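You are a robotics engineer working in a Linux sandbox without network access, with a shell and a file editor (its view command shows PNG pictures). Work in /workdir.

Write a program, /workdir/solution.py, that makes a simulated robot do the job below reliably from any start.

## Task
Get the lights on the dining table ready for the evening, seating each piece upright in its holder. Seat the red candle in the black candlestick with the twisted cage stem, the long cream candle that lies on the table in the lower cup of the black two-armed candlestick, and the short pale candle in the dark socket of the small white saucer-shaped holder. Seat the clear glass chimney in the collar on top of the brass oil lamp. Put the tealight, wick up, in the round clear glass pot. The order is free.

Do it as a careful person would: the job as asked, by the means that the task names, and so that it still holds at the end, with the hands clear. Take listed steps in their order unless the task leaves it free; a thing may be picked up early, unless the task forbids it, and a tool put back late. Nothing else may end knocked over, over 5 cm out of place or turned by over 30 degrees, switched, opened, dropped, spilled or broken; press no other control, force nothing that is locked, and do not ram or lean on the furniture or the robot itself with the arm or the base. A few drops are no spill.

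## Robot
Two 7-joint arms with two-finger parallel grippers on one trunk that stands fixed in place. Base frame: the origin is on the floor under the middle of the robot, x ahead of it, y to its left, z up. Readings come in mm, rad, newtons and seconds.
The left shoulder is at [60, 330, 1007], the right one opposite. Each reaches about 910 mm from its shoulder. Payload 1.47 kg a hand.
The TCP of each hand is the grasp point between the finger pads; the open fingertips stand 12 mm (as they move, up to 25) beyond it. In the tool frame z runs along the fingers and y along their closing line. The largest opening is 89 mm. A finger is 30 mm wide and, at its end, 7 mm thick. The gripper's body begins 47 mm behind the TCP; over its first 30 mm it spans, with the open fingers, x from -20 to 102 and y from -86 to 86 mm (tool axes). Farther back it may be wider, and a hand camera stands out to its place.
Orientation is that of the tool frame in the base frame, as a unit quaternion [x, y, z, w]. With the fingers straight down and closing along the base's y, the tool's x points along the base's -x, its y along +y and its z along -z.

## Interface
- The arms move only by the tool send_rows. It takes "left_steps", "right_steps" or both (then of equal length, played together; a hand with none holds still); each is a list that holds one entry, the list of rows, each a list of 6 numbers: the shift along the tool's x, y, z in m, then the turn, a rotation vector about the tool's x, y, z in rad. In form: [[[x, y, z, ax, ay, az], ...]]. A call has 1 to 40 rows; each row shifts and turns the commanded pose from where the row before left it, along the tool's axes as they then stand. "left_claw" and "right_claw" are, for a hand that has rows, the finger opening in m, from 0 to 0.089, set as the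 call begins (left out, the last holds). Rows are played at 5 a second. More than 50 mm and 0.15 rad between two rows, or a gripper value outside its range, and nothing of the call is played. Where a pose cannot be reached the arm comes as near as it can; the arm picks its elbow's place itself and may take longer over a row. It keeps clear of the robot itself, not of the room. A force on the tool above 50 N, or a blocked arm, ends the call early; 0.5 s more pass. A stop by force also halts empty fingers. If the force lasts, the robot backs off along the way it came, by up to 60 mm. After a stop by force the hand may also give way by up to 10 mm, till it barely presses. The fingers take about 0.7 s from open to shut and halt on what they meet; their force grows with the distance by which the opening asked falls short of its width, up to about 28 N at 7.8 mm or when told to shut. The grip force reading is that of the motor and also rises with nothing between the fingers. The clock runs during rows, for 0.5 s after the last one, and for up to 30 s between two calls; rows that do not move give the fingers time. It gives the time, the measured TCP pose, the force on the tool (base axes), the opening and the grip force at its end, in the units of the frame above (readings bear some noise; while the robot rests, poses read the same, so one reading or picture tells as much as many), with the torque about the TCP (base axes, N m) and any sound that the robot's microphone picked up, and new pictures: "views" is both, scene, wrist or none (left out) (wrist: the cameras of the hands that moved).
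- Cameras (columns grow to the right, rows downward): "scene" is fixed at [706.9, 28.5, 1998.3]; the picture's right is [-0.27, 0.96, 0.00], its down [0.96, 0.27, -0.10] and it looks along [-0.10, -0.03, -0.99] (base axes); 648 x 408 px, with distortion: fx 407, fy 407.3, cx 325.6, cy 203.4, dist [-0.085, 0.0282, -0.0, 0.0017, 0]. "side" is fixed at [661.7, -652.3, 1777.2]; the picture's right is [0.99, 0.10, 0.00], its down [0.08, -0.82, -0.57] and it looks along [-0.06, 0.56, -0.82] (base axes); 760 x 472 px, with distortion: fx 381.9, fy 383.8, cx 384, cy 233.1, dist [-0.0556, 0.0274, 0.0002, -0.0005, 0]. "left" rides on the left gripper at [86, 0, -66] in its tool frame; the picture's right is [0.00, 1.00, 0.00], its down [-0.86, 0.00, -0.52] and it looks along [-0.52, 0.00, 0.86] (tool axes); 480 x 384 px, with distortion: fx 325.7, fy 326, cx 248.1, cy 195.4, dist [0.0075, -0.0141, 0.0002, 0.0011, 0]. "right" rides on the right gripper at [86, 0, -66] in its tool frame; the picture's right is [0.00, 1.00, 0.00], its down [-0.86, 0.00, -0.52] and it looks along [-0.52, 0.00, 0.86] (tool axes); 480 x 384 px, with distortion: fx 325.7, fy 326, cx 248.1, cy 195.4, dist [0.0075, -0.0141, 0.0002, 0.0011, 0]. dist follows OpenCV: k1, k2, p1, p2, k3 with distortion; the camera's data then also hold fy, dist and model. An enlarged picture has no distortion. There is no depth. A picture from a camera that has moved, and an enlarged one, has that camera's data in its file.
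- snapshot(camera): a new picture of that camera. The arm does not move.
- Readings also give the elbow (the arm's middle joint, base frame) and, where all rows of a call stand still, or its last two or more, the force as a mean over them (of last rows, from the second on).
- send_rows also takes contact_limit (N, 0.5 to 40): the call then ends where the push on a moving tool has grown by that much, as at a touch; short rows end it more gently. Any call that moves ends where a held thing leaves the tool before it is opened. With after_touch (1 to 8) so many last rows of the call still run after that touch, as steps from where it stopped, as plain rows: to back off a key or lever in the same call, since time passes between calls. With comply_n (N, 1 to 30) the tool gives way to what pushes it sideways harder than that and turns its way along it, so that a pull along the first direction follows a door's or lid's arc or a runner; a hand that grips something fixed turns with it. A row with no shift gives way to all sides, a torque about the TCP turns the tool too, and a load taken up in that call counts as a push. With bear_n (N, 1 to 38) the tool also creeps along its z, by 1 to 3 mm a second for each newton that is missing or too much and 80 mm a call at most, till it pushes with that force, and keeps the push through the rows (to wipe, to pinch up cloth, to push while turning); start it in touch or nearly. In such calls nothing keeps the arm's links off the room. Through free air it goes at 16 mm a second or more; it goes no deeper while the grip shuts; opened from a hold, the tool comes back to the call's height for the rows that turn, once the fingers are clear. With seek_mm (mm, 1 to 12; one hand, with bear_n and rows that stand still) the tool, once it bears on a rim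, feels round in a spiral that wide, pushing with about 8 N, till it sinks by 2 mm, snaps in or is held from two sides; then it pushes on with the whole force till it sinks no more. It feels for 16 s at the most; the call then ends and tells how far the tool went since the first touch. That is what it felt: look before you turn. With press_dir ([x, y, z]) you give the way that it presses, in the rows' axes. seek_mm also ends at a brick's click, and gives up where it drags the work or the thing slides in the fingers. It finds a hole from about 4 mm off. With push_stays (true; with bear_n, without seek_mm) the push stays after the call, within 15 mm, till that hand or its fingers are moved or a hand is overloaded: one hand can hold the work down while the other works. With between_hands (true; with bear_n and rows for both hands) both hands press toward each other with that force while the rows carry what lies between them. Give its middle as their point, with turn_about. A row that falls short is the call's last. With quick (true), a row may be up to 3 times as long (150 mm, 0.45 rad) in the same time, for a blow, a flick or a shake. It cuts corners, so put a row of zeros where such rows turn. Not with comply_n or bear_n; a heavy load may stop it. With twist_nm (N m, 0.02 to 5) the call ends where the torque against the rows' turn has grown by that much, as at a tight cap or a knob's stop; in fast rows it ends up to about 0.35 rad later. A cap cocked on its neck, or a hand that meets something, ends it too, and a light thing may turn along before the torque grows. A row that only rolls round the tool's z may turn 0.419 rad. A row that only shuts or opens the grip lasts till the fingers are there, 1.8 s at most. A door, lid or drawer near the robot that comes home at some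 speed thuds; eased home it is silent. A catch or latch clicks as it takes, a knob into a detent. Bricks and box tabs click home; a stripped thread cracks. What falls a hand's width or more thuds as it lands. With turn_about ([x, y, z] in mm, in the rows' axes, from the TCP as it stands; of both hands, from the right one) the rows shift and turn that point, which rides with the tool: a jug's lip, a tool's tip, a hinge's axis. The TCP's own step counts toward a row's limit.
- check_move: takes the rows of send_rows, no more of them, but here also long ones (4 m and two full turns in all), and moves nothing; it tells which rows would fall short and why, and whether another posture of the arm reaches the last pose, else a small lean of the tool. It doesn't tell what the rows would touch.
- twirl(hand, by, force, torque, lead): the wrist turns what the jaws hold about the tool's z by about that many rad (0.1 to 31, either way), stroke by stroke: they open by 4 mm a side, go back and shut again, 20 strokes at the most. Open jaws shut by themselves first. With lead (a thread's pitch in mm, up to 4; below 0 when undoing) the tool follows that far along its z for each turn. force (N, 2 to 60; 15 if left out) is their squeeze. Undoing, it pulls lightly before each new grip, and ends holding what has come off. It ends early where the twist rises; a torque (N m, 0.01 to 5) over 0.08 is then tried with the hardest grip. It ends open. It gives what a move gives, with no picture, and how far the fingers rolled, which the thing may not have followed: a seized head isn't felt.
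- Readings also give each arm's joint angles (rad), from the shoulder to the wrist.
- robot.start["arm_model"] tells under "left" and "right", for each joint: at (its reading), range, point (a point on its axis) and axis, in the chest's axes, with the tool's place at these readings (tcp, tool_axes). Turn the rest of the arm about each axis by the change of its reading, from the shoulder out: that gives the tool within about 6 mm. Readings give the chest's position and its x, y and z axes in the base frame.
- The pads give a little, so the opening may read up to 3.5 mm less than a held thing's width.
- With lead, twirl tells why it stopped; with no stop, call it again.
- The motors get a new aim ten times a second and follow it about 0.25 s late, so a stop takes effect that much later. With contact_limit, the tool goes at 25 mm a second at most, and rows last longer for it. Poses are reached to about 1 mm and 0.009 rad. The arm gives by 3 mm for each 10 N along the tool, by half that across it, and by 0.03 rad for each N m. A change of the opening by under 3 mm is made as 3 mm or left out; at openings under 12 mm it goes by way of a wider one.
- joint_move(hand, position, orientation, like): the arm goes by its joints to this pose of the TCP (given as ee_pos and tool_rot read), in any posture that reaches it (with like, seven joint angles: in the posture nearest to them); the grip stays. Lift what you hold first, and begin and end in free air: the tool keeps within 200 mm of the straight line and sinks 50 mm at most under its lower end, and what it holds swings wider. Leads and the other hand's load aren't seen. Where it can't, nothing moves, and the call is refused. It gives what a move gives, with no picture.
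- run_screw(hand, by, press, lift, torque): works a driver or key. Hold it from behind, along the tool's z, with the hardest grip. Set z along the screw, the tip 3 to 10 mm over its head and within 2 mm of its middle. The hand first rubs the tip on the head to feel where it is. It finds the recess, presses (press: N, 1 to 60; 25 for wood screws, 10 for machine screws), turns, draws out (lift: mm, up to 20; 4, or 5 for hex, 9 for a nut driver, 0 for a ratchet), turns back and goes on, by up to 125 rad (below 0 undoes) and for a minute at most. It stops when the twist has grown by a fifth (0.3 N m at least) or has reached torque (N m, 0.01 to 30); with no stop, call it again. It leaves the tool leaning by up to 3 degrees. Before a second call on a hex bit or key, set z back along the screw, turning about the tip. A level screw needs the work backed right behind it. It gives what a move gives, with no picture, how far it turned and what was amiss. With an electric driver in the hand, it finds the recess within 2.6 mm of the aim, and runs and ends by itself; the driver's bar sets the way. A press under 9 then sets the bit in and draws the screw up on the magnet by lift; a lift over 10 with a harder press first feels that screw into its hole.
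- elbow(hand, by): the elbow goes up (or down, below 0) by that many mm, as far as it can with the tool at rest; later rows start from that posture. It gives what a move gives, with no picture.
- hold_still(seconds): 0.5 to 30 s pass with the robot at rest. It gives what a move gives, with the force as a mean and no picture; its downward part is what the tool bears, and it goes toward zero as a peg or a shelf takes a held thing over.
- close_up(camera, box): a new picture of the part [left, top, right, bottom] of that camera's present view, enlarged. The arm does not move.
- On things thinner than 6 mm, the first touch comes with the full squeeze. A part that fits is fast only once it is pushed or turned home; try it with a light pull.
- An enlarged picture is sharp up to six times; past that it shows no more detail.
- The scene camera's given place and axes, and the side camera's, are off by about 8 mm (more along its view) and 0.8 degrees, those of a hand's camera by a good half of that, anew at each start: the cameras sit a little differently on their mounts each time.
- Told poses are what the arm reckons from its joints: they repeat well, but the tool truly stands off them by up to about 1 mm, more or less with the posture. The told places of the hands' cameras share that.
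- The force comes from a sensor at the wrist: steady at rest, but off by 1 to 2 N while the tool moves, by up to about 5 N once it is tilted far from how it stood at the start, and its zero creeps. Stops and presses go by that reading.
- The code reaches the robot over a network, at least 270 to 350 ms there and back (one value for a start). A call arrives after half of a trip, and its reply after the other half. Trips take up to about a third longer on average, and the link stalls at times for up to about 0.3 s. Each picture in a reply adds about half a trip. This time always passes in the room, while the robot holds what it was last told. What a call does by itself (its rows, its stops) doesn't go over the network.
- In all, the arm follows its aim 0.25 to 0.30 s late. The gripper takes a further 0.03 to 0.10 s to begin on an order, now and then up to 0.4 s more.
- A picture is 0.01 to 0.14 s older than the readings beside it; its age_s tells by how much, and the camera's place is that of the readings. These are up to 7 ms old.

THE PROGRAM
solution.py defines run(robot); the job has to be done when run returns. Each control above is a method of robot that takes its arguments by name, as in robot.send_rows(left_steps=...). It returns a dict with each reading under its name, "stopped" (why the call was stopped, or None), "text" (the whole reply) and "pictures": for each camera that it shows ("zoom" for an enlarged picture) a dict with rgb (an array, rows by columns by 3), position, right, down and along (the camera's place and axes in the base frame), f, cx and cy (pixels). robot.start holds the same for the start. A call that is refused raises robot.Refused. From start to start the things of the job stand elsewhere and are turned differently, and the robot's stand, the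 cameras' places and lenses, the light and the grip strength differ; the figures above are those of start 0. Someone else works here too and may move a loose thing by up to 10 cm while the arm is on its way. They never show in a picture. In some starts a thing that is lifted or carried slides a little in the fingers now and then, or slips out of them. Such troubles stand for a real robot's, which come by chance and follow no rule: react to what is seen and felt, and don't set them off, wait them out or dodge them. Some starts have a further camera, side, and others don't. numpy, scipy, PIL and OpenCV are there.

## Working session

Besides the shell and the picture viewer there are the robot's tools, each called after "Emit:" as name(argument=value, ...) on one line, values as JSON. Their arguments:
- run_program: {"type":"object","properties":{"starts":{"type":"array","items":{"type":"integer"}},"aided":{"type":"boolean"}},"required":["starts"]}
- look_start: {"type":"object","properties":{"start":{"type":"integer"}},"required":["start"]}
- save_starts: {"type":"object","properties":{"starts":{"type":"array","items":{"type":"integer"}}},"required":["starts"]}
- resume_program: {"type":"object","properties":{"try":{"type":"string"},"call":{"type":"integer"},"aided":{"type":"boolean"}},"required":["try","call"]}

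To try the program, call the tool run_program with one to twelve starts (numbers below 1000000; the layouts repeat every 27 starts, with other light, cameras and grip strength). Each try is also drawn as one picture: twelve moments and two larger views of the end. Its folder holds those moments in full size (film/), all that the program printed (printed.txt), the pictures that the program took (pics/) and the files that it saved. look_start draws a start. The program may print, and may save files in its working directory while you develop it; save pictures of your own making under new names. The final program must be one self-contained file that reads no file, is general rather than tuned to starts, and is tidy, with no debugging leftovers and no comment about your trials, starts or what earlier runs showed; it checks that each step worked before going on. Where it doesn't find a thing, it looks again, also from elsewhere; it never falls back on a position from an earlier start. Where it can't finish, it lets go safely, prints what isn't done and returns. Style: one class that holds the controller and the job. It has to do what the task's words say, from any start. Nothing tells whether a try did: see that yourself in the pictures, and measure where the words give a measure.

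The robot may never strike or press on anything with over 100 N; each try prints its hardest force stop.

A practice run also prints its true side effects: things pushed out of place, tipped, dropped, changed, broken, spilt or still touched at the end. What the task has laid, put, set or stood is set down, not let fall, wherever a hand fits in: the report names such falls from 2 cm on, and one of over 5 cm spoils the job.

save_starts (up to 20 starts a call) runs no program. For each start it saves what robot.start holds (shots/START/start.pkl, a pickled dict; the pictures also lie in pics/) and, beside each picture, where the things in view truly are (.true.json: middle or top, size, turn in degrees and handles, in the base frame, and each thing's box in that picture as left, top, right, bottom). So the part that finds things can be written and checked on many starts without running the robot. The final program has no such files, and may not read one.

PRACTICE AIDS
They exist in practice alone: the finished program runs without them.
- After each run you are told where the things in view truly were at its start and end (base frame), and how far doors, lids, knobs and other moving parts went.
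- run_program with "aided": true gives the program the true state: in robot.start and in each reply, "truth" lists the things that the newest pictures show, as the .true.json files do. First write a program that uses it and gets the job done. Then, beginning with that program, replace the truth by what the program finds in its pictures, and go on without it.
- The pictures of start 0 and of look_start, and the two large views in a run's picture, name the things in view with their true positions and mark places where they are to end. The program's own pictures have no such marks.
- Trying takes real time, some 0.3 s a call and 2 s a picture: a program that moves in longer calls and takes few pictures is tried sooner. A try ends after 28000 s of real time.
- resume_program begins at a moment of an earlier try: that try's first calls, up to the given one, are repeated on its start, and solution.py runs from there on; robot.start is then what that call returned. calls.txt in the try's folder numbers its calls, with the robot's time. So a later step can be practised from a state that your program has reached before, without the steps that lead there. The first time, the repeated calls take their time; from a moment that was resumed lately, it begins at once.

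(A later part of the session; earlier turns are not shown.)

```bash
cd /workdir && ls && wc -l src/*.py && cat src/0head.py src/1kin.py
```

```text
__pycache__
base.py
build.py
cal.py
cal0.pkl
cal2.py
core.py
fing.pkl
fing.py
fing2.py
mont.py
off.py
pics
prof.py
rec.py
runs
shots
show.py
showlog.py
solution.py
src
start0
t1.py
t2.py
tab.py
v
  112 src/0head.py
  223 src/1kin.py
   76 src/2move.py
   96 src/3a_view.py
  111 src/3b_cal.py
  215 src/3c_find.py
   28 src/3d_survey.py
  104 src/4plan.py
    3 src/5job.py
  968 total
"""Seat three candles, a lamp chimney and a tealight in their holders.

Lengths are in mm and in the base frame unless a name says otherwise. A thing's
pose is the middle of its foot and the direction of its axis, from foot to top.
"""
import cv2
import numpy as np
from scipy.optimize import least_squares
from scipy.sparse.csgraph import dijkstra
from scipy.spatial.transform import Rotation

UP = np.array([0.0, 0.0, 1.0])
HANDS = ("left", "right")
REST = np.array([0.0, -0.55, 0.0, 1.35, 0.0, 1.75, 0.0])
JOINT_WEIGHT = np.array([1.0, 1.2, 1.0, 1.0, 0.6, 0.6, 0.35])

# The hand camera's nominal place and axes (right, down, along) in the tool frame.
LENS = np.array([86.4, 0.0, -66.3])
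LENS_AXES = np.array([[0.0, 1.0, 0.0], [-0.85599, 0.0, -0.517], [-0.517, 0.0, 0.85599]]).T
MOUNT_SPREAD = np.array([4.0, 4.0, 6.0, 0.006, 0.006, 0.006])

# Each piece: its holder, length, largest radius and width where it is gripped.
PIECES = {
    "chimney": dict(holder="lamp", length=170.0, radius=35.0, width=36.0),
    "short candle": dict(holder="saucer", length=130.0, radius=11.0, width=21.0),
    "red candle": dict(holder="twisted stick", length=200.0, radius=11.0, width=19.0),
    "cream candle": dict(holder="twin stick", length=200.0, radius=11.0, width=19.0),
    "tealight": dict(holder="pot", length=15.0, radius=18.5, width=37.0),
}

# Each holder: the heights of its seat and of the rim round it, and the upright
# cylinders (radius, bottom, top) that enclose it.
HOLDERS = {
    "lamp": dict(seat=140.0, rim=152.0, bulk=[(57, 0, 113), (62, 113, 143), (36, 143, 167)]),
    "saucer": dict(seat=12.0, rim=36.5, bulk=[(80, 0, 44)]),
    "twisted stick": dict(seat=235.0, rim=252.5, bulk=[(58, 0, 25), (34, 25, 225), (57, 225, 253)]),
    "twin stick": dict(seat=246.0, rim=262.5, bulk=[(14, 25, 238), (43, 238, 263)]),
    "pot": dict(seat=8.0, rim=90.0, bulk=[(61, 0, 90)]),
}
TWIN_FOOT, TWIN_HIGH = 52.5, 98.0  # from the lower cup, along the stick's own direction

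# How the logarithm of (red, green, blue) steps from the table to a thing, scaled so that a clear edge gives 1.
PALE, RED, BLACK, DARK = (0, 0, 1.8), (3, -3, 0), (-2.5, 1.7, 0), (-4, 0, 0)
GLASS, THROUGH_GLASS, ANY = (-11, 0, 0), (11, 0, 0), (0, 0, 0)

# The visible parts of each thing, as turned shapes: colour, profile of (radius, height), offset from the axis.
SHAPES = {
    "saucer": [(PALE, [(55.2, 11)], 0), (DARK, [(15.6, 12), (15.6, 36.5)], 0)],
    "twisted stick": [(BLACK, [(56.5, 240.5)], 0), (BLACK, [(57, 2)], 0)],
    "twin stick": [(BLACK, [(42.5, 250)], 0), (BLACK, [(55, 2)], TWIN_FOOT), (BLACK, [(50, 438)], TWIN_HIGH)],
    "lamp": [(DARK, [(54, 0), (54, 3)], 0), (DARK, [(52, 58), (56, 86), (40, 112)], 0),
             (ANY, [(34.5, 135), (34.5, 152)], 0), (ANY, [(31, 152)], 0), (ANY, [(6.5, 145), (6.5, 162)], 0)],
    "red candle": [(RED, [(10.5, 0), (10.5, 200)], 0)],
    "cream candle": [(PALE, [(10.5, 0), (10.5, 200)], 0)],
    "short candle": [(PALE, [(10.8, 0), (10.8, 130)], 0)],
    "tealight": [(PALE, [(17, 15)], 0)],
    "pot": [(GLASS, [(48, 0), (60, 90)], 0)],
    "chimney": [(GLASS, [(26.5, 0), (26.5, 15), (35, 43), (18.5, 92), (18, 170)], 0)],
}
# Rims seen through glass: radius, height, the wall's slope, and whether that wall faces the camera.
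GLASS_RIMS = {"pot": [(57.5, 90, 0.135, True), (45, 8, 0.135, False)],
              "chimney": [(17, 170, 0, True), (25.5, 0, 0, False)]}

# Survey views for the left hand, mirrored for the right: camera place, aim on the table, roll in degrees.
SURVEY = [((560, 180, 1350), (830, 200), 0), ((560, 120, 1160), (650, 140), -45), ((600, 330, 1160), (640, 330), 0),
          ((600, 340, 1160), (640, 350), 50), ((450, 380, 1130), (680, 310), 0)]
# Space that is kept out of until the things on the table have been found.
UNSEEN = [[(480, -2000, 0), (2000, 2000, 960)], [(730, -2000, 0), (2000, 2000, 1230)]]


def unit(v):
    v = np.asarray(v, float)
    return v / np.maximum(np.linalg.norm(v, axis=-1, keepdims=True), 1e-9)


def turned(rotvec):
    return Rotation.from_rotvec(rotvec).as_matrix()


def heading(angle):
    return np.array([np.cos(angle), np.sin(angle), 0.0])


def tool_frame(z, x):
    z = unit(z)
    x = unit(x - z * np.dot(x, z))
    return np.column_stack([x, np.cross(z, x), z])


def fingertip(gap):
    """How far the fingertips stand beyond the TCP at this opening."""
    return np.interp(gap, [0, 22, 37, 54, 70, 89], [25.0, 25.0, 24.2, 22.0, 18.3, 12.0])


class TableLights:
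    """The controller of the two arms and the job of seating the pieces."""

    def __init__(self, robot):
        self.robot = robot
        self.state = dict(robot.start)
        self.random = np.random.default_rng(0)
        self.arms = {hand: self.read_arm(hand) for hand in HANDS}
        self.table = 760.0
        self.table_edge = 480.0
        self.things = {}
        self.held = {hand: None for hand in HANDS}
        self.bias = {hand: (np.zeros(3), np.eye(3)) for hand in HANDS}
        self.mounts = {camera: np.zeros(6) for camera in (*HANDS, "scene")}
        self.edges = {name: self.edge_points(name) for name in SHAPES}
        self.seated = set()
        self.lenses = {camera: self.make_view(camera, robot.start["pictures"][camera]) for camera in self.mounts}

    # ---------------------------------------------------------------- kinematics

    def read_arm(self, hand):
        model = self.state["arm_model"][hand]
        chest = np.array(self.state["chest position"])
        axes = np.array(self.state["chest axes"]).T
        return dict(at=np.array(model["at"]), range=np.array(model["range"]),
                    point=np.array(model["point"]) @ axes.T + chest,
                    axis=unit(np.array(model["axis"]) @ axes.T),
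                    tcp=axes @ model["tcp"] + chest, tool=axes @ np.array(model["tool_axes"]).T)

    def forward(self, hand, joints):
        """TCP, tool axes, joint points and joint axes for rows of joint angles."""
        arm = self.arms[hand]
        joints = np.atleast_2d(joints)
        turn, shift = np.tile(np.eye(3), (len(joints), 1, 1)), np.zeros((len(joints), 3))
        points, axes = [], []
        for point, axis, angle in zip(arm["point"], arm["axis"], (joints - arm["at"]).T):
            points.append(turn @ point + shift)
            axes.append(turn @ axis)
            turn = turn @ turned(angle[:, None] * axis)
            shift = points[-1] - turn @ point
        return turn @ arm["tcp"] + shift, turn @ arm["tool"], np.stack(points, 1), np.stack(axes, 1)

    def inverse(self, hand, place, axes, seeds, steps=60):
        """Joint angles for rows of poses, and for each a cost that is infinite where it is out of reach."""
        low, high = self.arms[hand]["range"].T
        joints = np.array(seeds, float)
        for step in range(steps + 1):
            tcp, tool, points, hinges = self.forward(hand, joints)
            twist = Rotation.from_matrix(axes @ tool.transpose(0, 2, 1)).as_rotvec()
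            error = np.hstack([(place - tcp) / 300, twist])
            jacobian = np.concatenate([np.cross(hinges, tcp[:, None] - points) / 300, hinges], 2)
            square = jacobian.transpose(0, 2, 1) @ jacobian
            cramp = np.maximum(joints - high + 0.45, 0) - np.maximum(low + 0.45 - joints, 0)
            if step == steps:
                break
            drift = -0.6 * cramp - (joints - REST) * [0.02, 0.03, 0.02, 0, 0.01, 0, 0]
            drift *= step < steps - 10
            wanted = error - np.einsum("nij,ni->nj", jacobian, drift)
            change = drift + (jacobian @ np.linalg.solve(square + 1e-3 * np.eye(6), wanted[..., None]))[..., 0]
            change /= np.maximum(1, np.abs(change).max(1, keepdims=True) / 0.35)
            joints = np.clip(joints + change, low + 0.06, high - 0.06)
        agility = np.sqrt(np.abs(np.linalg.eigvalsh(square)[:, 0]))
        cost = (12 * (cramp ** 2).sum(1) + 12 * np.maximum(0.2 - agility, 0)
                + ((joints - REST) ** 2) @ [0.08, 0.15, 0.08, 0, 0.05, 0, 0])
        return joints, np.where((np.linalg.norm(error, axis=1) < 2e-3) & (agility > 0.04), cost, np.inf)

    def joints(self, hand):
        return np.array(self.state[hand + "_joint angles"])

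    def pose(self, hand):
        """The tool's pose, made to agree with the place given with the hand's last picture."""
        offset, twist = self.bias[hand]
        return (self.state[hand + "_ee_pos"] + offset,
                twist @ Rotation.from_quat(self.state[hand + "_tool_rot"]).as_matrix())

    def gap(self, hand):
        return self.state[hand + "_finger_gap"]

    # ---------------------------------------------------------------- clearance

    def arm_spheres(self, hand, joints, gap, load):
        """Spheres round the arm, the gripper and its load; the first few are the fingertips."""
        tcp, tool, points, hinges = self.forward(hand, joints)
        tip, side, knuckle = fingertip(gap), gap / 2, 46 + 0.35 * gap
        half = [(8, side + 5, tip - 8, 9), (-8, side + 5, tip - 8, 9), (0, side + 6, tip - 24, 16),
                (0, side + 10, tip - 42, 16), (0, knuckle, -38 - 0.33 * gap, 14), (0, 28, -72, 28),
                (0, 14, -105, 40)]
        local = [(x, s * y, z, r) for x, y, z, r in half for s in (1, -1)]
        local += [(0, 0, -72, 28), (0, 0, -145, 43), (0, 0, -190, 45), (0, 0, -240, 52),
                  (95, 0, -95, 22), (62, 0, -118, 14), (-48, 0, -111, 28)]
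        if load is not None:
            piece = PIECES[load["name"]]
            radius = piece["radius"]
            for along in np.linspace(min(radius, piece["length"] / 2), piece["length"] - radius / 2, 9):
                slim = load["name"] == "chimney" and along > 80
                local.append((*(load["foot"] + along * load["axis"]), 21 if slim else radius + 1))
        local = np.array(local)
        centres = [tcp[:, None] + local[:, :3] @ tool.transpose(0, 2, 1)]
        radii = list(local[:, 3])
        shoulder, elbow, wrist = points[:, 1], points[:, 3], points[:, 5]
        forearm = hinges[:, 4] * np.sign(((wrist - elbow) * hinges[:, 4]).sum(1, keepdims=True))
        links = [(wrist + s * 35 * hinges[:, 5], 56) for s in (1, -1)]
        links += [(wrist - back * forearm, 60) for back in (70, 140, 210, 280)]
        links += [(elbow + s * 35 * hinges[:, 3], 66) for s in (1, -1)]
        links += [(shoulder + part * (elbow - shoulder), 70) for part in (0, 0.35, 0.7)]
        centres.append(np.stack([centre for centre, _ in links], 1))
        return np.concatenate(centres, 1), np.array(radii + [radius for _, radius in links])

    def cylinders(self, name):
        """Upright cylinders (x, y, radius, bottom, top) that enclose a thing."""
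        foot, axis = self.things[name]["foot"], self.things[name]["axis"]
        if name in HOLDERS:
            parts = [(foot, *part) for part in HOLDERS[name]["bulk"]]
            if name == "twin stick":
                way = self.things[name]["way"]
                parts += [(foot + TWIN_FOOT * way, 58, 0, 120), (foot + TWIN_HIGH * way, 18, 25, 425),
                          (foot + TWIN_HIGH * way, 57, 425, 455)]
        elif axis[2] > 0.98:
            parts = [(foot, PIECES[name]["radius"] + 1, 0, PIECES[name]["length"] + 8)]
        else:
            radius = PIECES[name]["radius"]
            parts = [(foot + along * axis, radius + 2, -radius, radius)
                     for along in np.linspace(5, PIECES[name]["length"], 12)]
        return [(at[0], at[1], radius, at[2] + bottom, at[2] + top) for at, radius, bottom, top in parts]

    def room_boxes(self):
        """The table, the robot's trunk, the chairs' backs and the ends of the table, which are kept out of."""
        edge, top = self.table_edge, self.table
        return np.array([[(edge, -2000, top - 120), (2000, 2000, top)],
                         [(-160, -490, 0), (190, 490, 760)],
                         [(-170, -50, 0), (-40, 50, 2000)],
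                         [(330, 440, 0), (520, 2000, top + 160)],
                         [(330, -2000, 0), (520, -520, top + 160)],
                         [(900, -2000, 0), (2000, -600, 2000)],
                         *([] if self.things else UNSEEN)], float)

    def clearance(self, hand, joints, gap=None, load="held", skip=(), on_table=False):
        """For rows of joint angles, the least distance of arm and load from anything else."""
        load = self.held[hand] if isinstance(load, str) else load
        centres, radii = self.arm_spheres(hand, joints, self.gap(hand) if gap is None else gap, load)
        carried = [item["name"] for item in (load, *self.held.values()) if item]
        boxes = self.room_boxes()
        outside = np.maximum(boxes[:, 0] - centres[:, :, None], centres[:, :, None] - boxes[:, 1])
        distance = np.linalg.norm(np.maximum(outside, 0), axis=3)
        if on_table:
            distance[:, :8, 0] = distance[:, 21:-11, 0] = np.inf
        distance = distance.min(2)
        parts = [part for name in self.things if name not in (*skip, *carried) for part in self.cylinders(name)]
        if parts:
            x, y, radius, bottom, top = np.array(parts).T
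            beside = np.hypot(centres[..., :1] - x, centres[..., 1:2] - y) - radius
            beyond = np.maximum(bottom - centres[..., 2:], centres[..., 2:] - top)
            distance = np.minimum(distance, np.hypot(np.maximum(beside, 0), np.maximum(beyond, 0)).min(2))
        other = HANDS[hand == "left"]
        theirs, their_radii = self.arm_spheres(other, self.joints(other), self.gap(other), self.held[other])
        between = np.linalg.norm(centres[:, :, None] - theirs[0, 8:], axis=3) - their_radii[8:] - 20
        distance = np.minimum(distance, between.min(2)) - radii
        own = np.linalg.norm(centres[:, :-11, None] - centres[:, None, -8:], axis=3) - radii[-8:] - radii[:-11, None]
        own[:, 15:18, :3] = np.inf
        return np.minimum(distance.min(1), own.min((1, 2)) + 15)

    def postures(self, hand, poses, near=None, **room):
        """For each pose the best joint angles, preferably near the given ones, and their cost."""
        near = self.joints(hand) if near is None else near
        seeds = [near] + [(swing, 0.1, -0.6 * swing, 1.6, 0, 1.0, roll)
                          for swing in (-0.7, 0.7) for roll in (-2.4, 0, 2.4)]
        count = len(seeds)
        place = np.repeat([pose[0] for pose in poses], count, 0)
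        axes = np.repeat([pose[1] for pose in poses], count, 0)
        joints, cost = self.inverse(hand, place, axes, np.tile(seeds, (len(poses), 1)))
        free = np.full(len(joints), -np.inf)
        reached = np.isfinite(cost)
        if reached.any():
            free[reached] = self.clearance(hand, joints[reached], **room)
        cost = np.where(free > 2, cost + np.maximum(25 - free, 0) * 0.08, np.inf)
        cost += 0.25 * np.linalg.norm((joints - near) * JOINT_WEIGHT, axis=1)
        best = cost.reshape(-1, count).argmin(1) + count * np.arange(len(poses))
        return joints[best], cost[best]

    def line_is_free(self, hand, joints, start, end, margin=2.0, **room):
        """Whether the tool can go straight from one pose to another, beginning near these joint angles."""
        parts = np.linspace(0, 1, int(np.linalg.norm(end[0] - start[0]) / 15) + 2)
        twist = Rotation.from_matrix(start[1].T @ end[1]).as_rotvec()
        place = start[0] + parts[:, None] * (end[0] - start[0])
        axes = start[1] @ turned(parts[:, None] * twist)
        path, cost = self.inverse(hand, place, axes, np.tile(joints, (len(parts), 1)), steps=20)
        return bool(np.isfinite(cost).all() and np.abs(np.diff(path, axis=0)).max() < 0.4
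                    and self.clearance(hand, path, **room).min() > margin)

    def find_path(self, hand, goal, margin, over_table):
        """Joint-space waypoints to the goal through a small random road map, or None."""
        start, load = self.joints(hand), self.held[hand]
        ends = np.array([start, goal])
        end_room = self.clearance(hand, ends)

        def allowed(joints):
            away = np.linalg.norm((joints[:, None] - ends) * JOINT_WEIGHT, axis=2)
            good = self.clearance(hand, joints) > np.minimum(margin, (end_room - 3 + 40 * away).min(1))
            if load and over_table:
                tcp, tool = self.forward(hand, np.vstack([ends, joints]))[:2]
                middle = tcp + tool @ (load["foot"] + load["axis"] * PIECES[load["name"]]["length"] / 2)
                rise = (tool @ load["axis"])[:, 2]
                good &= middle[2:, 0] > min(self.table_edge + 40, middle[:2, 0].min() - 8)
                good &= middle[2:, 2] < middle[:2, 2].max() + 70
                good &= rise[2:] > rise[:2].min() - 0.12
            return good

        def passable(a, b):
            joints = np.linspace(a, b, int(np.abs((b - a) * JOINT_WEIGHT).max() / 0.025) + 3)
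            tcp = self.forward(hand, joints)[0]
            bow = np.linalg.norm(tcp - np.linspace(tcp[0], tcp[-1], len(tcp)), axis=1).max()
            return bow < 150 and tcp[:, 2].min() > min(tcp[0, 2], tcp[-1, 2]) - 35 and allowed(joints[1:-1]).all()

        if passable(start, goal):
            return [goal]
        low, high = self.arms[hand]["range"].T
        count = 400
        nodes = start + self.random.uniform(-0.05, 1.05, (count, 1)).clip(0, 1) * (goal - start)
        nodes += self.random.uniform(0, 1, (count, 1)) ** 3 * (REST - nodes) * [1, 1, 1, 1, 0.5, 0.5, 0]
        nodes += self.random.normal(size=(count, 7)) * self.random.uniform(0.03, 0.35, (count, 1))
        nodes = np.clip(nodes, low + 0.15, high - 0.15)
        nodes = np.vstack([ends, nodes[allowed(nodes)][:150]])
        length = np.linalg.norm((nodes[:, None] - nodes) * JOINT_WEIGHT, axis=2)
        length = length + 0.15 * length ** 2 + 0.25
        checked = set()
        for _ in range(500):
            total, before = dijkstra(length, indices=0, return_predecessors=True)
            if not np.isfinite(total[1]):
                break
            route = [1]
            while route[0] != 0:
                route.insert(0, before[route[0]])
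            for a, b in zip(route, route[1:]):
                if (a, b) not in checked and not passable(nodes[a], nodes[b]):
                    length[a, b] = length[b, a] = 0
                    break
                checked.add((a, b))
            else:
                return list(nodes[route[1:]])
        return None
```

```bash
cd /workdir && cat src/2move.py src/3a_view.py src/3b_cal.py
```

```text
    # ---------------------------------------------------------------- moving

    def call(self, control, **arguments):
        """Use one of the robot's controls and keep its readings."""
        try:
            reply = getattr(self.robot, control)(**arguments)
        except self.robot.Refused as refusal:
            raise RuntimeError(f"{control} was refused: {refusal}") from refusal
        self.state.update(reply)
        return reply

    def check_hold(self, hand):
        """Notice when the load has left the fingers."""
        load = self.held[hand]
        if load and self.gap(hand) < 0.5 * load["width"]:
            self.held[hand] = None
            self.things.pop(load["name"], None)
            raise RuntimeError(f"the {load['name']} slipped out of the fingers")

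    def travel(self, hand, goal, pose=None):
        """Go through free air to these joint angles, ending exactly at the pose if one is given."""
        for margin, over_table in ((30, True), (15, True), (20, False), (8, False)):
            path = self.find_path(hand, goal, margin, over_table)
            if path is not None:
                break
        else:
            raise RuntimeError(f"there is no free way for the {hand} arm")
        for joints in path:
            tcp, tool = (part[0] for part in self.forward(hand, joints)[:2])
            if pose is not None and joints is path[-1]:
                tcp, tool = pose
            reply = self.call("joint_move", hand=hand, position=tcp.tolist(), like=joints.tolist(),
                              orientation=Rotation.from_matrix(tool).as_quat().tolist())
            self.check_hold(hand)
            if reply["stopped"]:
                raise RuntimeError(f"the {hand} arm was stopped: {reply['stopped']}")

    def shift(self, hand, legs, twist=(0, 0, 0), **options):
        """Move the tool by (vector, row length) legs while it turns by a base-frame rotation vector."""
        axes = self.pose(hand)[1]
        steps = []
        for vector, row in legs:
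            count = int(np.ceil(max(np.linalg.norm(vector) / row, np.linalg.norm(twist) / len(legs) / 0.08, 1)))
            steps += [np.asarray(vector, float) / count] * count
        turn = axes.T @ twist / len(steps)
        rows = []
        for step in steps:
            rows.append([*(axes.T @ step / 1000).tolist(), *turn.tolist()])
            axes = axes @ turned(turn)
        for first in range(0, len(rows), 40):
            reply = self.call("send_rows", **{hand + "_steps": [rows[first:first + 40]]}, **options)
            self.check_hold(hand)
            if reply["stopped"]:
                return reply["stopped"]
        return None

    def glide(self, hand, pose, row=20.0, **options):
        """Move the tool straight to a pose; gives the reason if it was stopped."""
        tcp, axes = self.pose(hand)
        twist = Rotation.from_matrix(pose[1] @ axes.T).as_rotvec()
        return self.shift(hand, [(pose[0] - tcp, row)], twist, **options)

    def set_fingers(self, hand, gap):
        self.call("send_rows", **{hand + "_steps": [[[0.0] * 6] * 3], hand + "_claw": gap / 1000})

    def force(self, hand):
        self.call("hold_still", seconds=0.5)
        return np.array(self.state[hand + "_contact_force"])

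    def park(self, hand):
        side = 1 if hand == "left" else -1
        goal = REST + [-0.15, 0, 0, 0, 0, 0, 0]
        goal[6] = np.clip(self.joints(hand)[6], -2, 2)
        if np.abs(self.joints(hand) - goal).max() > 0.1:
            self.travel(hand, goal)

    # ---------------------------------------------------------------- pictures

    def make_view(self, camera, picture):
        """A picture with its lens, its told place and the pixels that the robot itself hides."""
        left, _, right = np.linalg.svd(np.column_stack([picture[key] for key in ("right", "down", "along")]))
        rgb = cv2.GaussianBlur(picture["rgb"].astype(np.float32), (0, 0), 0.7)
        view = dict(camera=camera, told=(np.array(picture["position"], float), left @ right), rgb=rgb,
                    focal=np.array([picture["f"], picture.get("fy", picture["f"])]),
                    centre=np.array([picture["cx"], picture["cy"]]), dist=picture.get("dist", np.zeros(5)),
                    log=np.log(rgb + 6), hidden=np.zeros(rgb.shape[:2], np.uint8))
        view = self.corrected(view, self.mounts[camera])
        for hand in HANDS:
            if hand == camera:
                self.hide_fingers(view, hand)
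                continue
            centres, radii = self.arm_spheres(hand, self.joints(hand), self.gap(hand), self.held[hand])
            for centre, radius in zip(centres[0], radii):
                if (centre - view["at"]) @ view["axes"][:, 2] > 2 * radius:
                    self.paint(view, view["hidden"], centre + 1.15 * radius * self.ring(12) @ view["axes"].T)
        return view

    @staticmethod
    def corrected(view, mount):
        """The view with the camera shifted and turned from its told place, along its own axes."""
        at, axes = view["told"]
        return dict(view, at=at + axes @ mount[:3], axes=axes @ turned(mount[3:]))

    @staticmethod
    def tool_of(view):
        at, axes = view["told"]
        axes = axes @ LENS_AXES.T
        return at - axes @ LENS, axes

    @staticmethod
    def ring(count):
        angles = np.arange(count) * 2 * np.pi / count
        return np.column_stack([np.cos(angles), np.sin(angles), np.zeros(count)])

    @staticmethod
    def project(view, points):
        local = (points - view["at"]) @ view["axes"]
        flat = local[..., :2] / np.maximum(local[..., 2:], 5)
        if np.any(view["dist"]):
            k1, k2, p1, p2 = view["dist"][:4]
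            square = np.minimum((flat ** 2).sum(-1, keepdims=True), 1.5)
            flat = flat * (1 + k1 * square + k2 * square ** 2 + 2 * flat.clip(-2, 2) @ [[p2], [p1]]) + square * [p2, p1]
        return flat * view["focal"] + view["centre"]

    def paint(self, view, mask, points):
        """Mark the convex hull of these points in a mask."""
        points = points[(points - view["at"]) @ view["axes"][:, 2] > 10]
        if len(points) > 2:
            pixels = self.project(view, points).clip(-3000, 3000).round().astype(np.int32)
            cv2.fillConvexPoly(mask, cv2.convexHull(pixels), 1)

    def hide_fingers(self, view, hand):
        tcp, axes = self.tool_of(view)
        side, tip = self.gap(hand) / 2, fingertip(self.gap(hand))
        for sign in (1, -1):
            for ends in (((tip + 1.5, 9), (tip - 40, 15)), ((tip - 30, 24), (tip - 62, 48))):
                corners = [(x, sign * (side + y), z) for z, thick in ends for x in (-17, 17) for y in (-1, thick)]
                self.paint(view, view["hidden"], tcp + np.array(corners) @ axes.T)

    def photograph(self, camera, around=None):
        """A new view from a camera, enlarged to the part that holds these points if any are given."""
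        if around is None:
            picture = self.call("snapshot", camera=camera)["pictures"][camera]
        else:
            whole = self.lenses[camera]
            if camera in HANDS:
                tcp, axes = self.pose(camera)
                whole = self.corrected(dict(whole, told=(tcp + axes @ LENS, axes @ LENS_AXES)), self.mounts[camera])
            size = np.array(whole["rgb"].shape[1::-1])
            pixels = self.project(whole, np.array(around)).clip(0, size)
            half = np.maximum(np.ptp(pixels, axis=0) / 2, size / 10)
            middle = ((pixels.min(0) + pixels.max(0)) / 2).clip(half, size - half)
            box = [int(edge) for edge in (*(middle - half), *(middle + half))]
            picture = self.call("close_up", camera=camera, box=box)["pictures"]["zoom"]
        view = self.make_view(camera, picture)
        if camera in HANDS:
            (tcp, axes), (told, told_axes), (offset, twist) = self.tool_of(view), self.pose(camera), self.bias[camera]
            self.bias[camera] = (offset + tcp - told, axes @ told_axes.T @ twist)
        return view

    @staticmethod
    def sample(image, pixels):
        """The image's values at an array of pixel places."""
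        flat = pixels.reshape(-1, 2).astype(np.float32)
        padded = np.resize(flat, (len(flat) // 1024 + 1, 1024, 2))
        values = cv2.remap(image, padded, None, cv2.INTER_LINEAR, borderMode=cv2.BORDER_CONSTANT)
        return values.reshape(-1, *image.shape[2:])[:len(flat)].reshape(pixels.shape[:-1] + image.shape[2:])

    def table_points(self, low, high, step):
        x, y = np.meshgrid(np.arange(low[0], high[0], step), np.arange(low[1], high[1], step), indexing="ij")
        return np.stack([x, y, np.full(x.shape, self.table)], -1)

    # ---------------------------------------------------------------- calibration

    def finger_misfit(self, views):
        """The camera mount that the open fingers' outline suggests, and its misfit in pixels as a function."""
        side, lines = self.gap(views[0]["camera"]) / 2, []
        for s in (1, -1):
            lines += [((-14.9, s * side, 8), (-14.9, s * side, -8), (-1, 0, 0), 14),
                      ((-11, s * side, 12.1), (11, s * side, 12.1), (0, 0, 1), 14),
                      ((15.9, s * (side + 2), 11.6), (15.9, s * (side + 4.5), 11.6), (0, 0, 1), 4),
                      ((15.9, s * (side + 6.75), 9), (15.9, s * (side + 6.75), 0), (0, s, 0), 10)]
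        points = np.vstack([np.linspace(a, b, count) for a, b, _, count in lines])
        along = np.vstack([np.tile(unit(np.subtract(b, a)), (count, 1)) for a, b, _, count in lines])
        outward = np.vstack([np.tile(out, (count, 1)) for _, _, out, count in lines])
        across = unit(np.cross(along, points - LENS))
        across *= np.sign((across * outward).sum(1, keepdims=True))
        view = dict(views[0], told=(LENS, LENS_AXES), rgb=np.median([view["rgb"] for view in views], 0))
        mount = np.zeros(6)
        for reach in (30, 14, 6, 2):
            lens = self.corrected(view, mount)
            pixels = self.project(lens, points)
            normals = unit(self.project(lens, points + across) - pixels)
            found, strength = self.nearest_edges(view, pixels, normals, np.tile(DARK, (len(points), 1)), reach)

            def misfit(mount, found=found, normals=normals, clear=strength > 0.6):
                return ((self.project(self.corrected(view, mount), points) - found) * normals).sum(1)[clear]

            mount = least_squares(lambda m: np.r_[misfit(m), m / MOUNT_SPREAD * 0.3], mount, x_scale=MOUNT_SPREAD,
                                  loss="soft_l1" if reach > 10 else "cauchy", f_scale=max(0.3, reach / 10)).x
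        return mount, misfit

    def grain(self, view, points):
        """The table's fine grain at these points, and where it is bare wood."""
        pixels = self.project(view, points)
        shade = self.sample(view["log"][..., :2].mean(2), pixels)
        fine = cv2.GaussianBlur(shade, (0, 0), 1.0) - cv2.GaussianBlur(shade, (0, 0), 4)
        seen = self.sample(1.0 - view["hidden"].astype(np.float32), pixels) > 0.99
        hue = self.sample(view["log"][..., 1] - view["log"][..., 0], pixels)
        wood = np.abs(cv2.GaussianBlur(hue, (0, 0), 1.5) - np.median(hue[seen])) < 0.15
        return fine, cv2.erode((seen & wood).astype(np.uint8), np.ones((7, 7)))

    def match_grain(self, views, pairs, reach):
        """Patches of the table that pairs of views both show: the two views, the two rays and a weight."""
        step, half = 1.25, 14
        points = self.table_points((500, -620), (1000, 620), step)
        grains = [self.grain(view, points) for view in views]
        span, matches = half + reach, []
        for i, j in pairs:
            (fine, wood), (other, other_wood) = grains[i], grains[j]
            shared = cv2.blur((wood & other_wood).astype(np.float32), (2 * half + 1,) * 2) > 0.97
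            for a, b in np.argwhere(shared[span:-span:20, span:-span:20]) * 20 + span:
                likeness = cv2.matchTemplate(other[a - span:a + span + 1, b - span:b + span + 1],
                                             fine[a - half:a + half + 1, b - half:b + half + 1], cv2.TM_CCOEFF_NORMED)
                row, column = np.unravel_index(likeness.argmax(), likeness.shape)
                if likeness.max() < 0.7 or min(row, column) < 1 or max(row, column) >= 2 * reach:
                    continue
                s = likeness[row - 1:row + 2, column - 1:column + 2].astype(float)
                cross = (s[2, 2] + s[0, 0] - s[0, 2] - s[2, 0]) / 4
                bend = -np.array([[s[2, 1] + s[0, 1] - 2 * s[1, 1], cross], [cross, s[1, 2] + s[1, 0] - 2 * s[1, 1]]])
                if np.linalg.eigvalsh(bend)[0] < 0.006:
                    continue
                slope = np.array([s[2, 1] - s[0, 1], s[1, 2] - s[1, 0]]) / 2
                offset = step * (np.array([row, column]) - reach + np.linalg.solve(bend, slope))
                matches.append((i, j, (points[a, b] - views[i]["at"]) @ views[i]["axes"],
                                (points[a, b] + [*offset, 0] - views[j]["at"]) @ views[j]["axes"],
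                                np.linalg.cholesky(bend / (1.03 - s[1, 1])).T / step))
        return [np.array(column) for column in zip(*matches)]

    def calibrate(self, views):
        """Find the cameras' true mounts and the table's height from the fingers and the table's grain."""
        cameras = (*HANDS, "scene")
        fingers = {}
        for hand in HANDS:
            self.mounts[hand], fingers[hand] = self.finger_misfit([view for view in views if view["camera"] == hand])
        spread = np.r_[MOUNT_SPREAD, MOUNT_SPREAD, 2.5 * MOUNT_SPREAD, 10]
        near = [k for k, view in enumerate(views) if view["camera"] in HANDS]
        far = [k for k in range(len(views)) if k not in near]
        for near_reach, far_reach in ((7, 32), (3, 8), (3, 3)):
            views = [self.corrected(view, self.mounts[view["camera"]]) for view in views]
            parts = [self.match_grain(views, [(i, j) for i in near for j in near if i < j], near_reach),
                     self.match_grain(views, [(i, j) for i in near for j in far], far_reach)]
            if not parts[0]:
                break
            first, second, rays, other_rays, weights = map(np.concatenate, zip(*filter(None, parts)))

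            def misfit(x):
                mounts = dict(zip(cameras, x[:18].reshape(3, 6)))
                placed = [self.corrected(view, mounts[view["camera"]]) for view in views]
                at, axes = (np.array([view[key] for view in placed]) for key in ("at", "axes"))
                hits = []
                for index, ray in ((first, rays), (second, other_rays)):
                    ray = np.einsum("nij,nj->ni", axes[index], ray)
                    hits.append((at[index] + ray * (x[18] - at[index, 2:]) / ray[:, 2:])[:, :2])
                return np.r_[np.einsum("nij,nj->ni", weights, hits[0] - hits[1]).ravel(),
                             2 * fingers["left"](mounts["left"]), 2 * fingers["right"](mounts["right"]),
                             x[:18] / spread[:18] * 0.3]

            x = np.r_[np.concatenate([self.mounts[camera] for camera in cameras]), self.table]
            if far_reach > 10:
                x[12:18] = least_squares(lambda m: misfit(np.r_[x[:12], m, x[18]]), x[12:18], loss="soft_l1",
                                         x_scale=spread[12:18], max_nfev=30).x
            x = least_squares(misfit, x, loss="cauchy", f_scale=0.4, x_scale=spread, max_nfev=25).x
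            self.mounts, self.table = dict(zip(cameras, x[:18].reshape(3, 6))), x[18]
        return [self.corrected(view, self.mounts[view["camera"]]) for view in views]

    def find_table_edge(self, view):
        """The x of the table's near edge: where the floor's red gives way to wood."""
        points = self.table_points((400, -300), (800, 300), 2)
        hue = np.median(self.sample(view["log"][..., 1] - view["log"][..., 0], self.project(view, points)), 1)
        rise = np.convolve(hue, np.r_[np.ones(10), -np.ones(10)], "valid")
        return points[rise.argmax() + 10, 0, 0]
```

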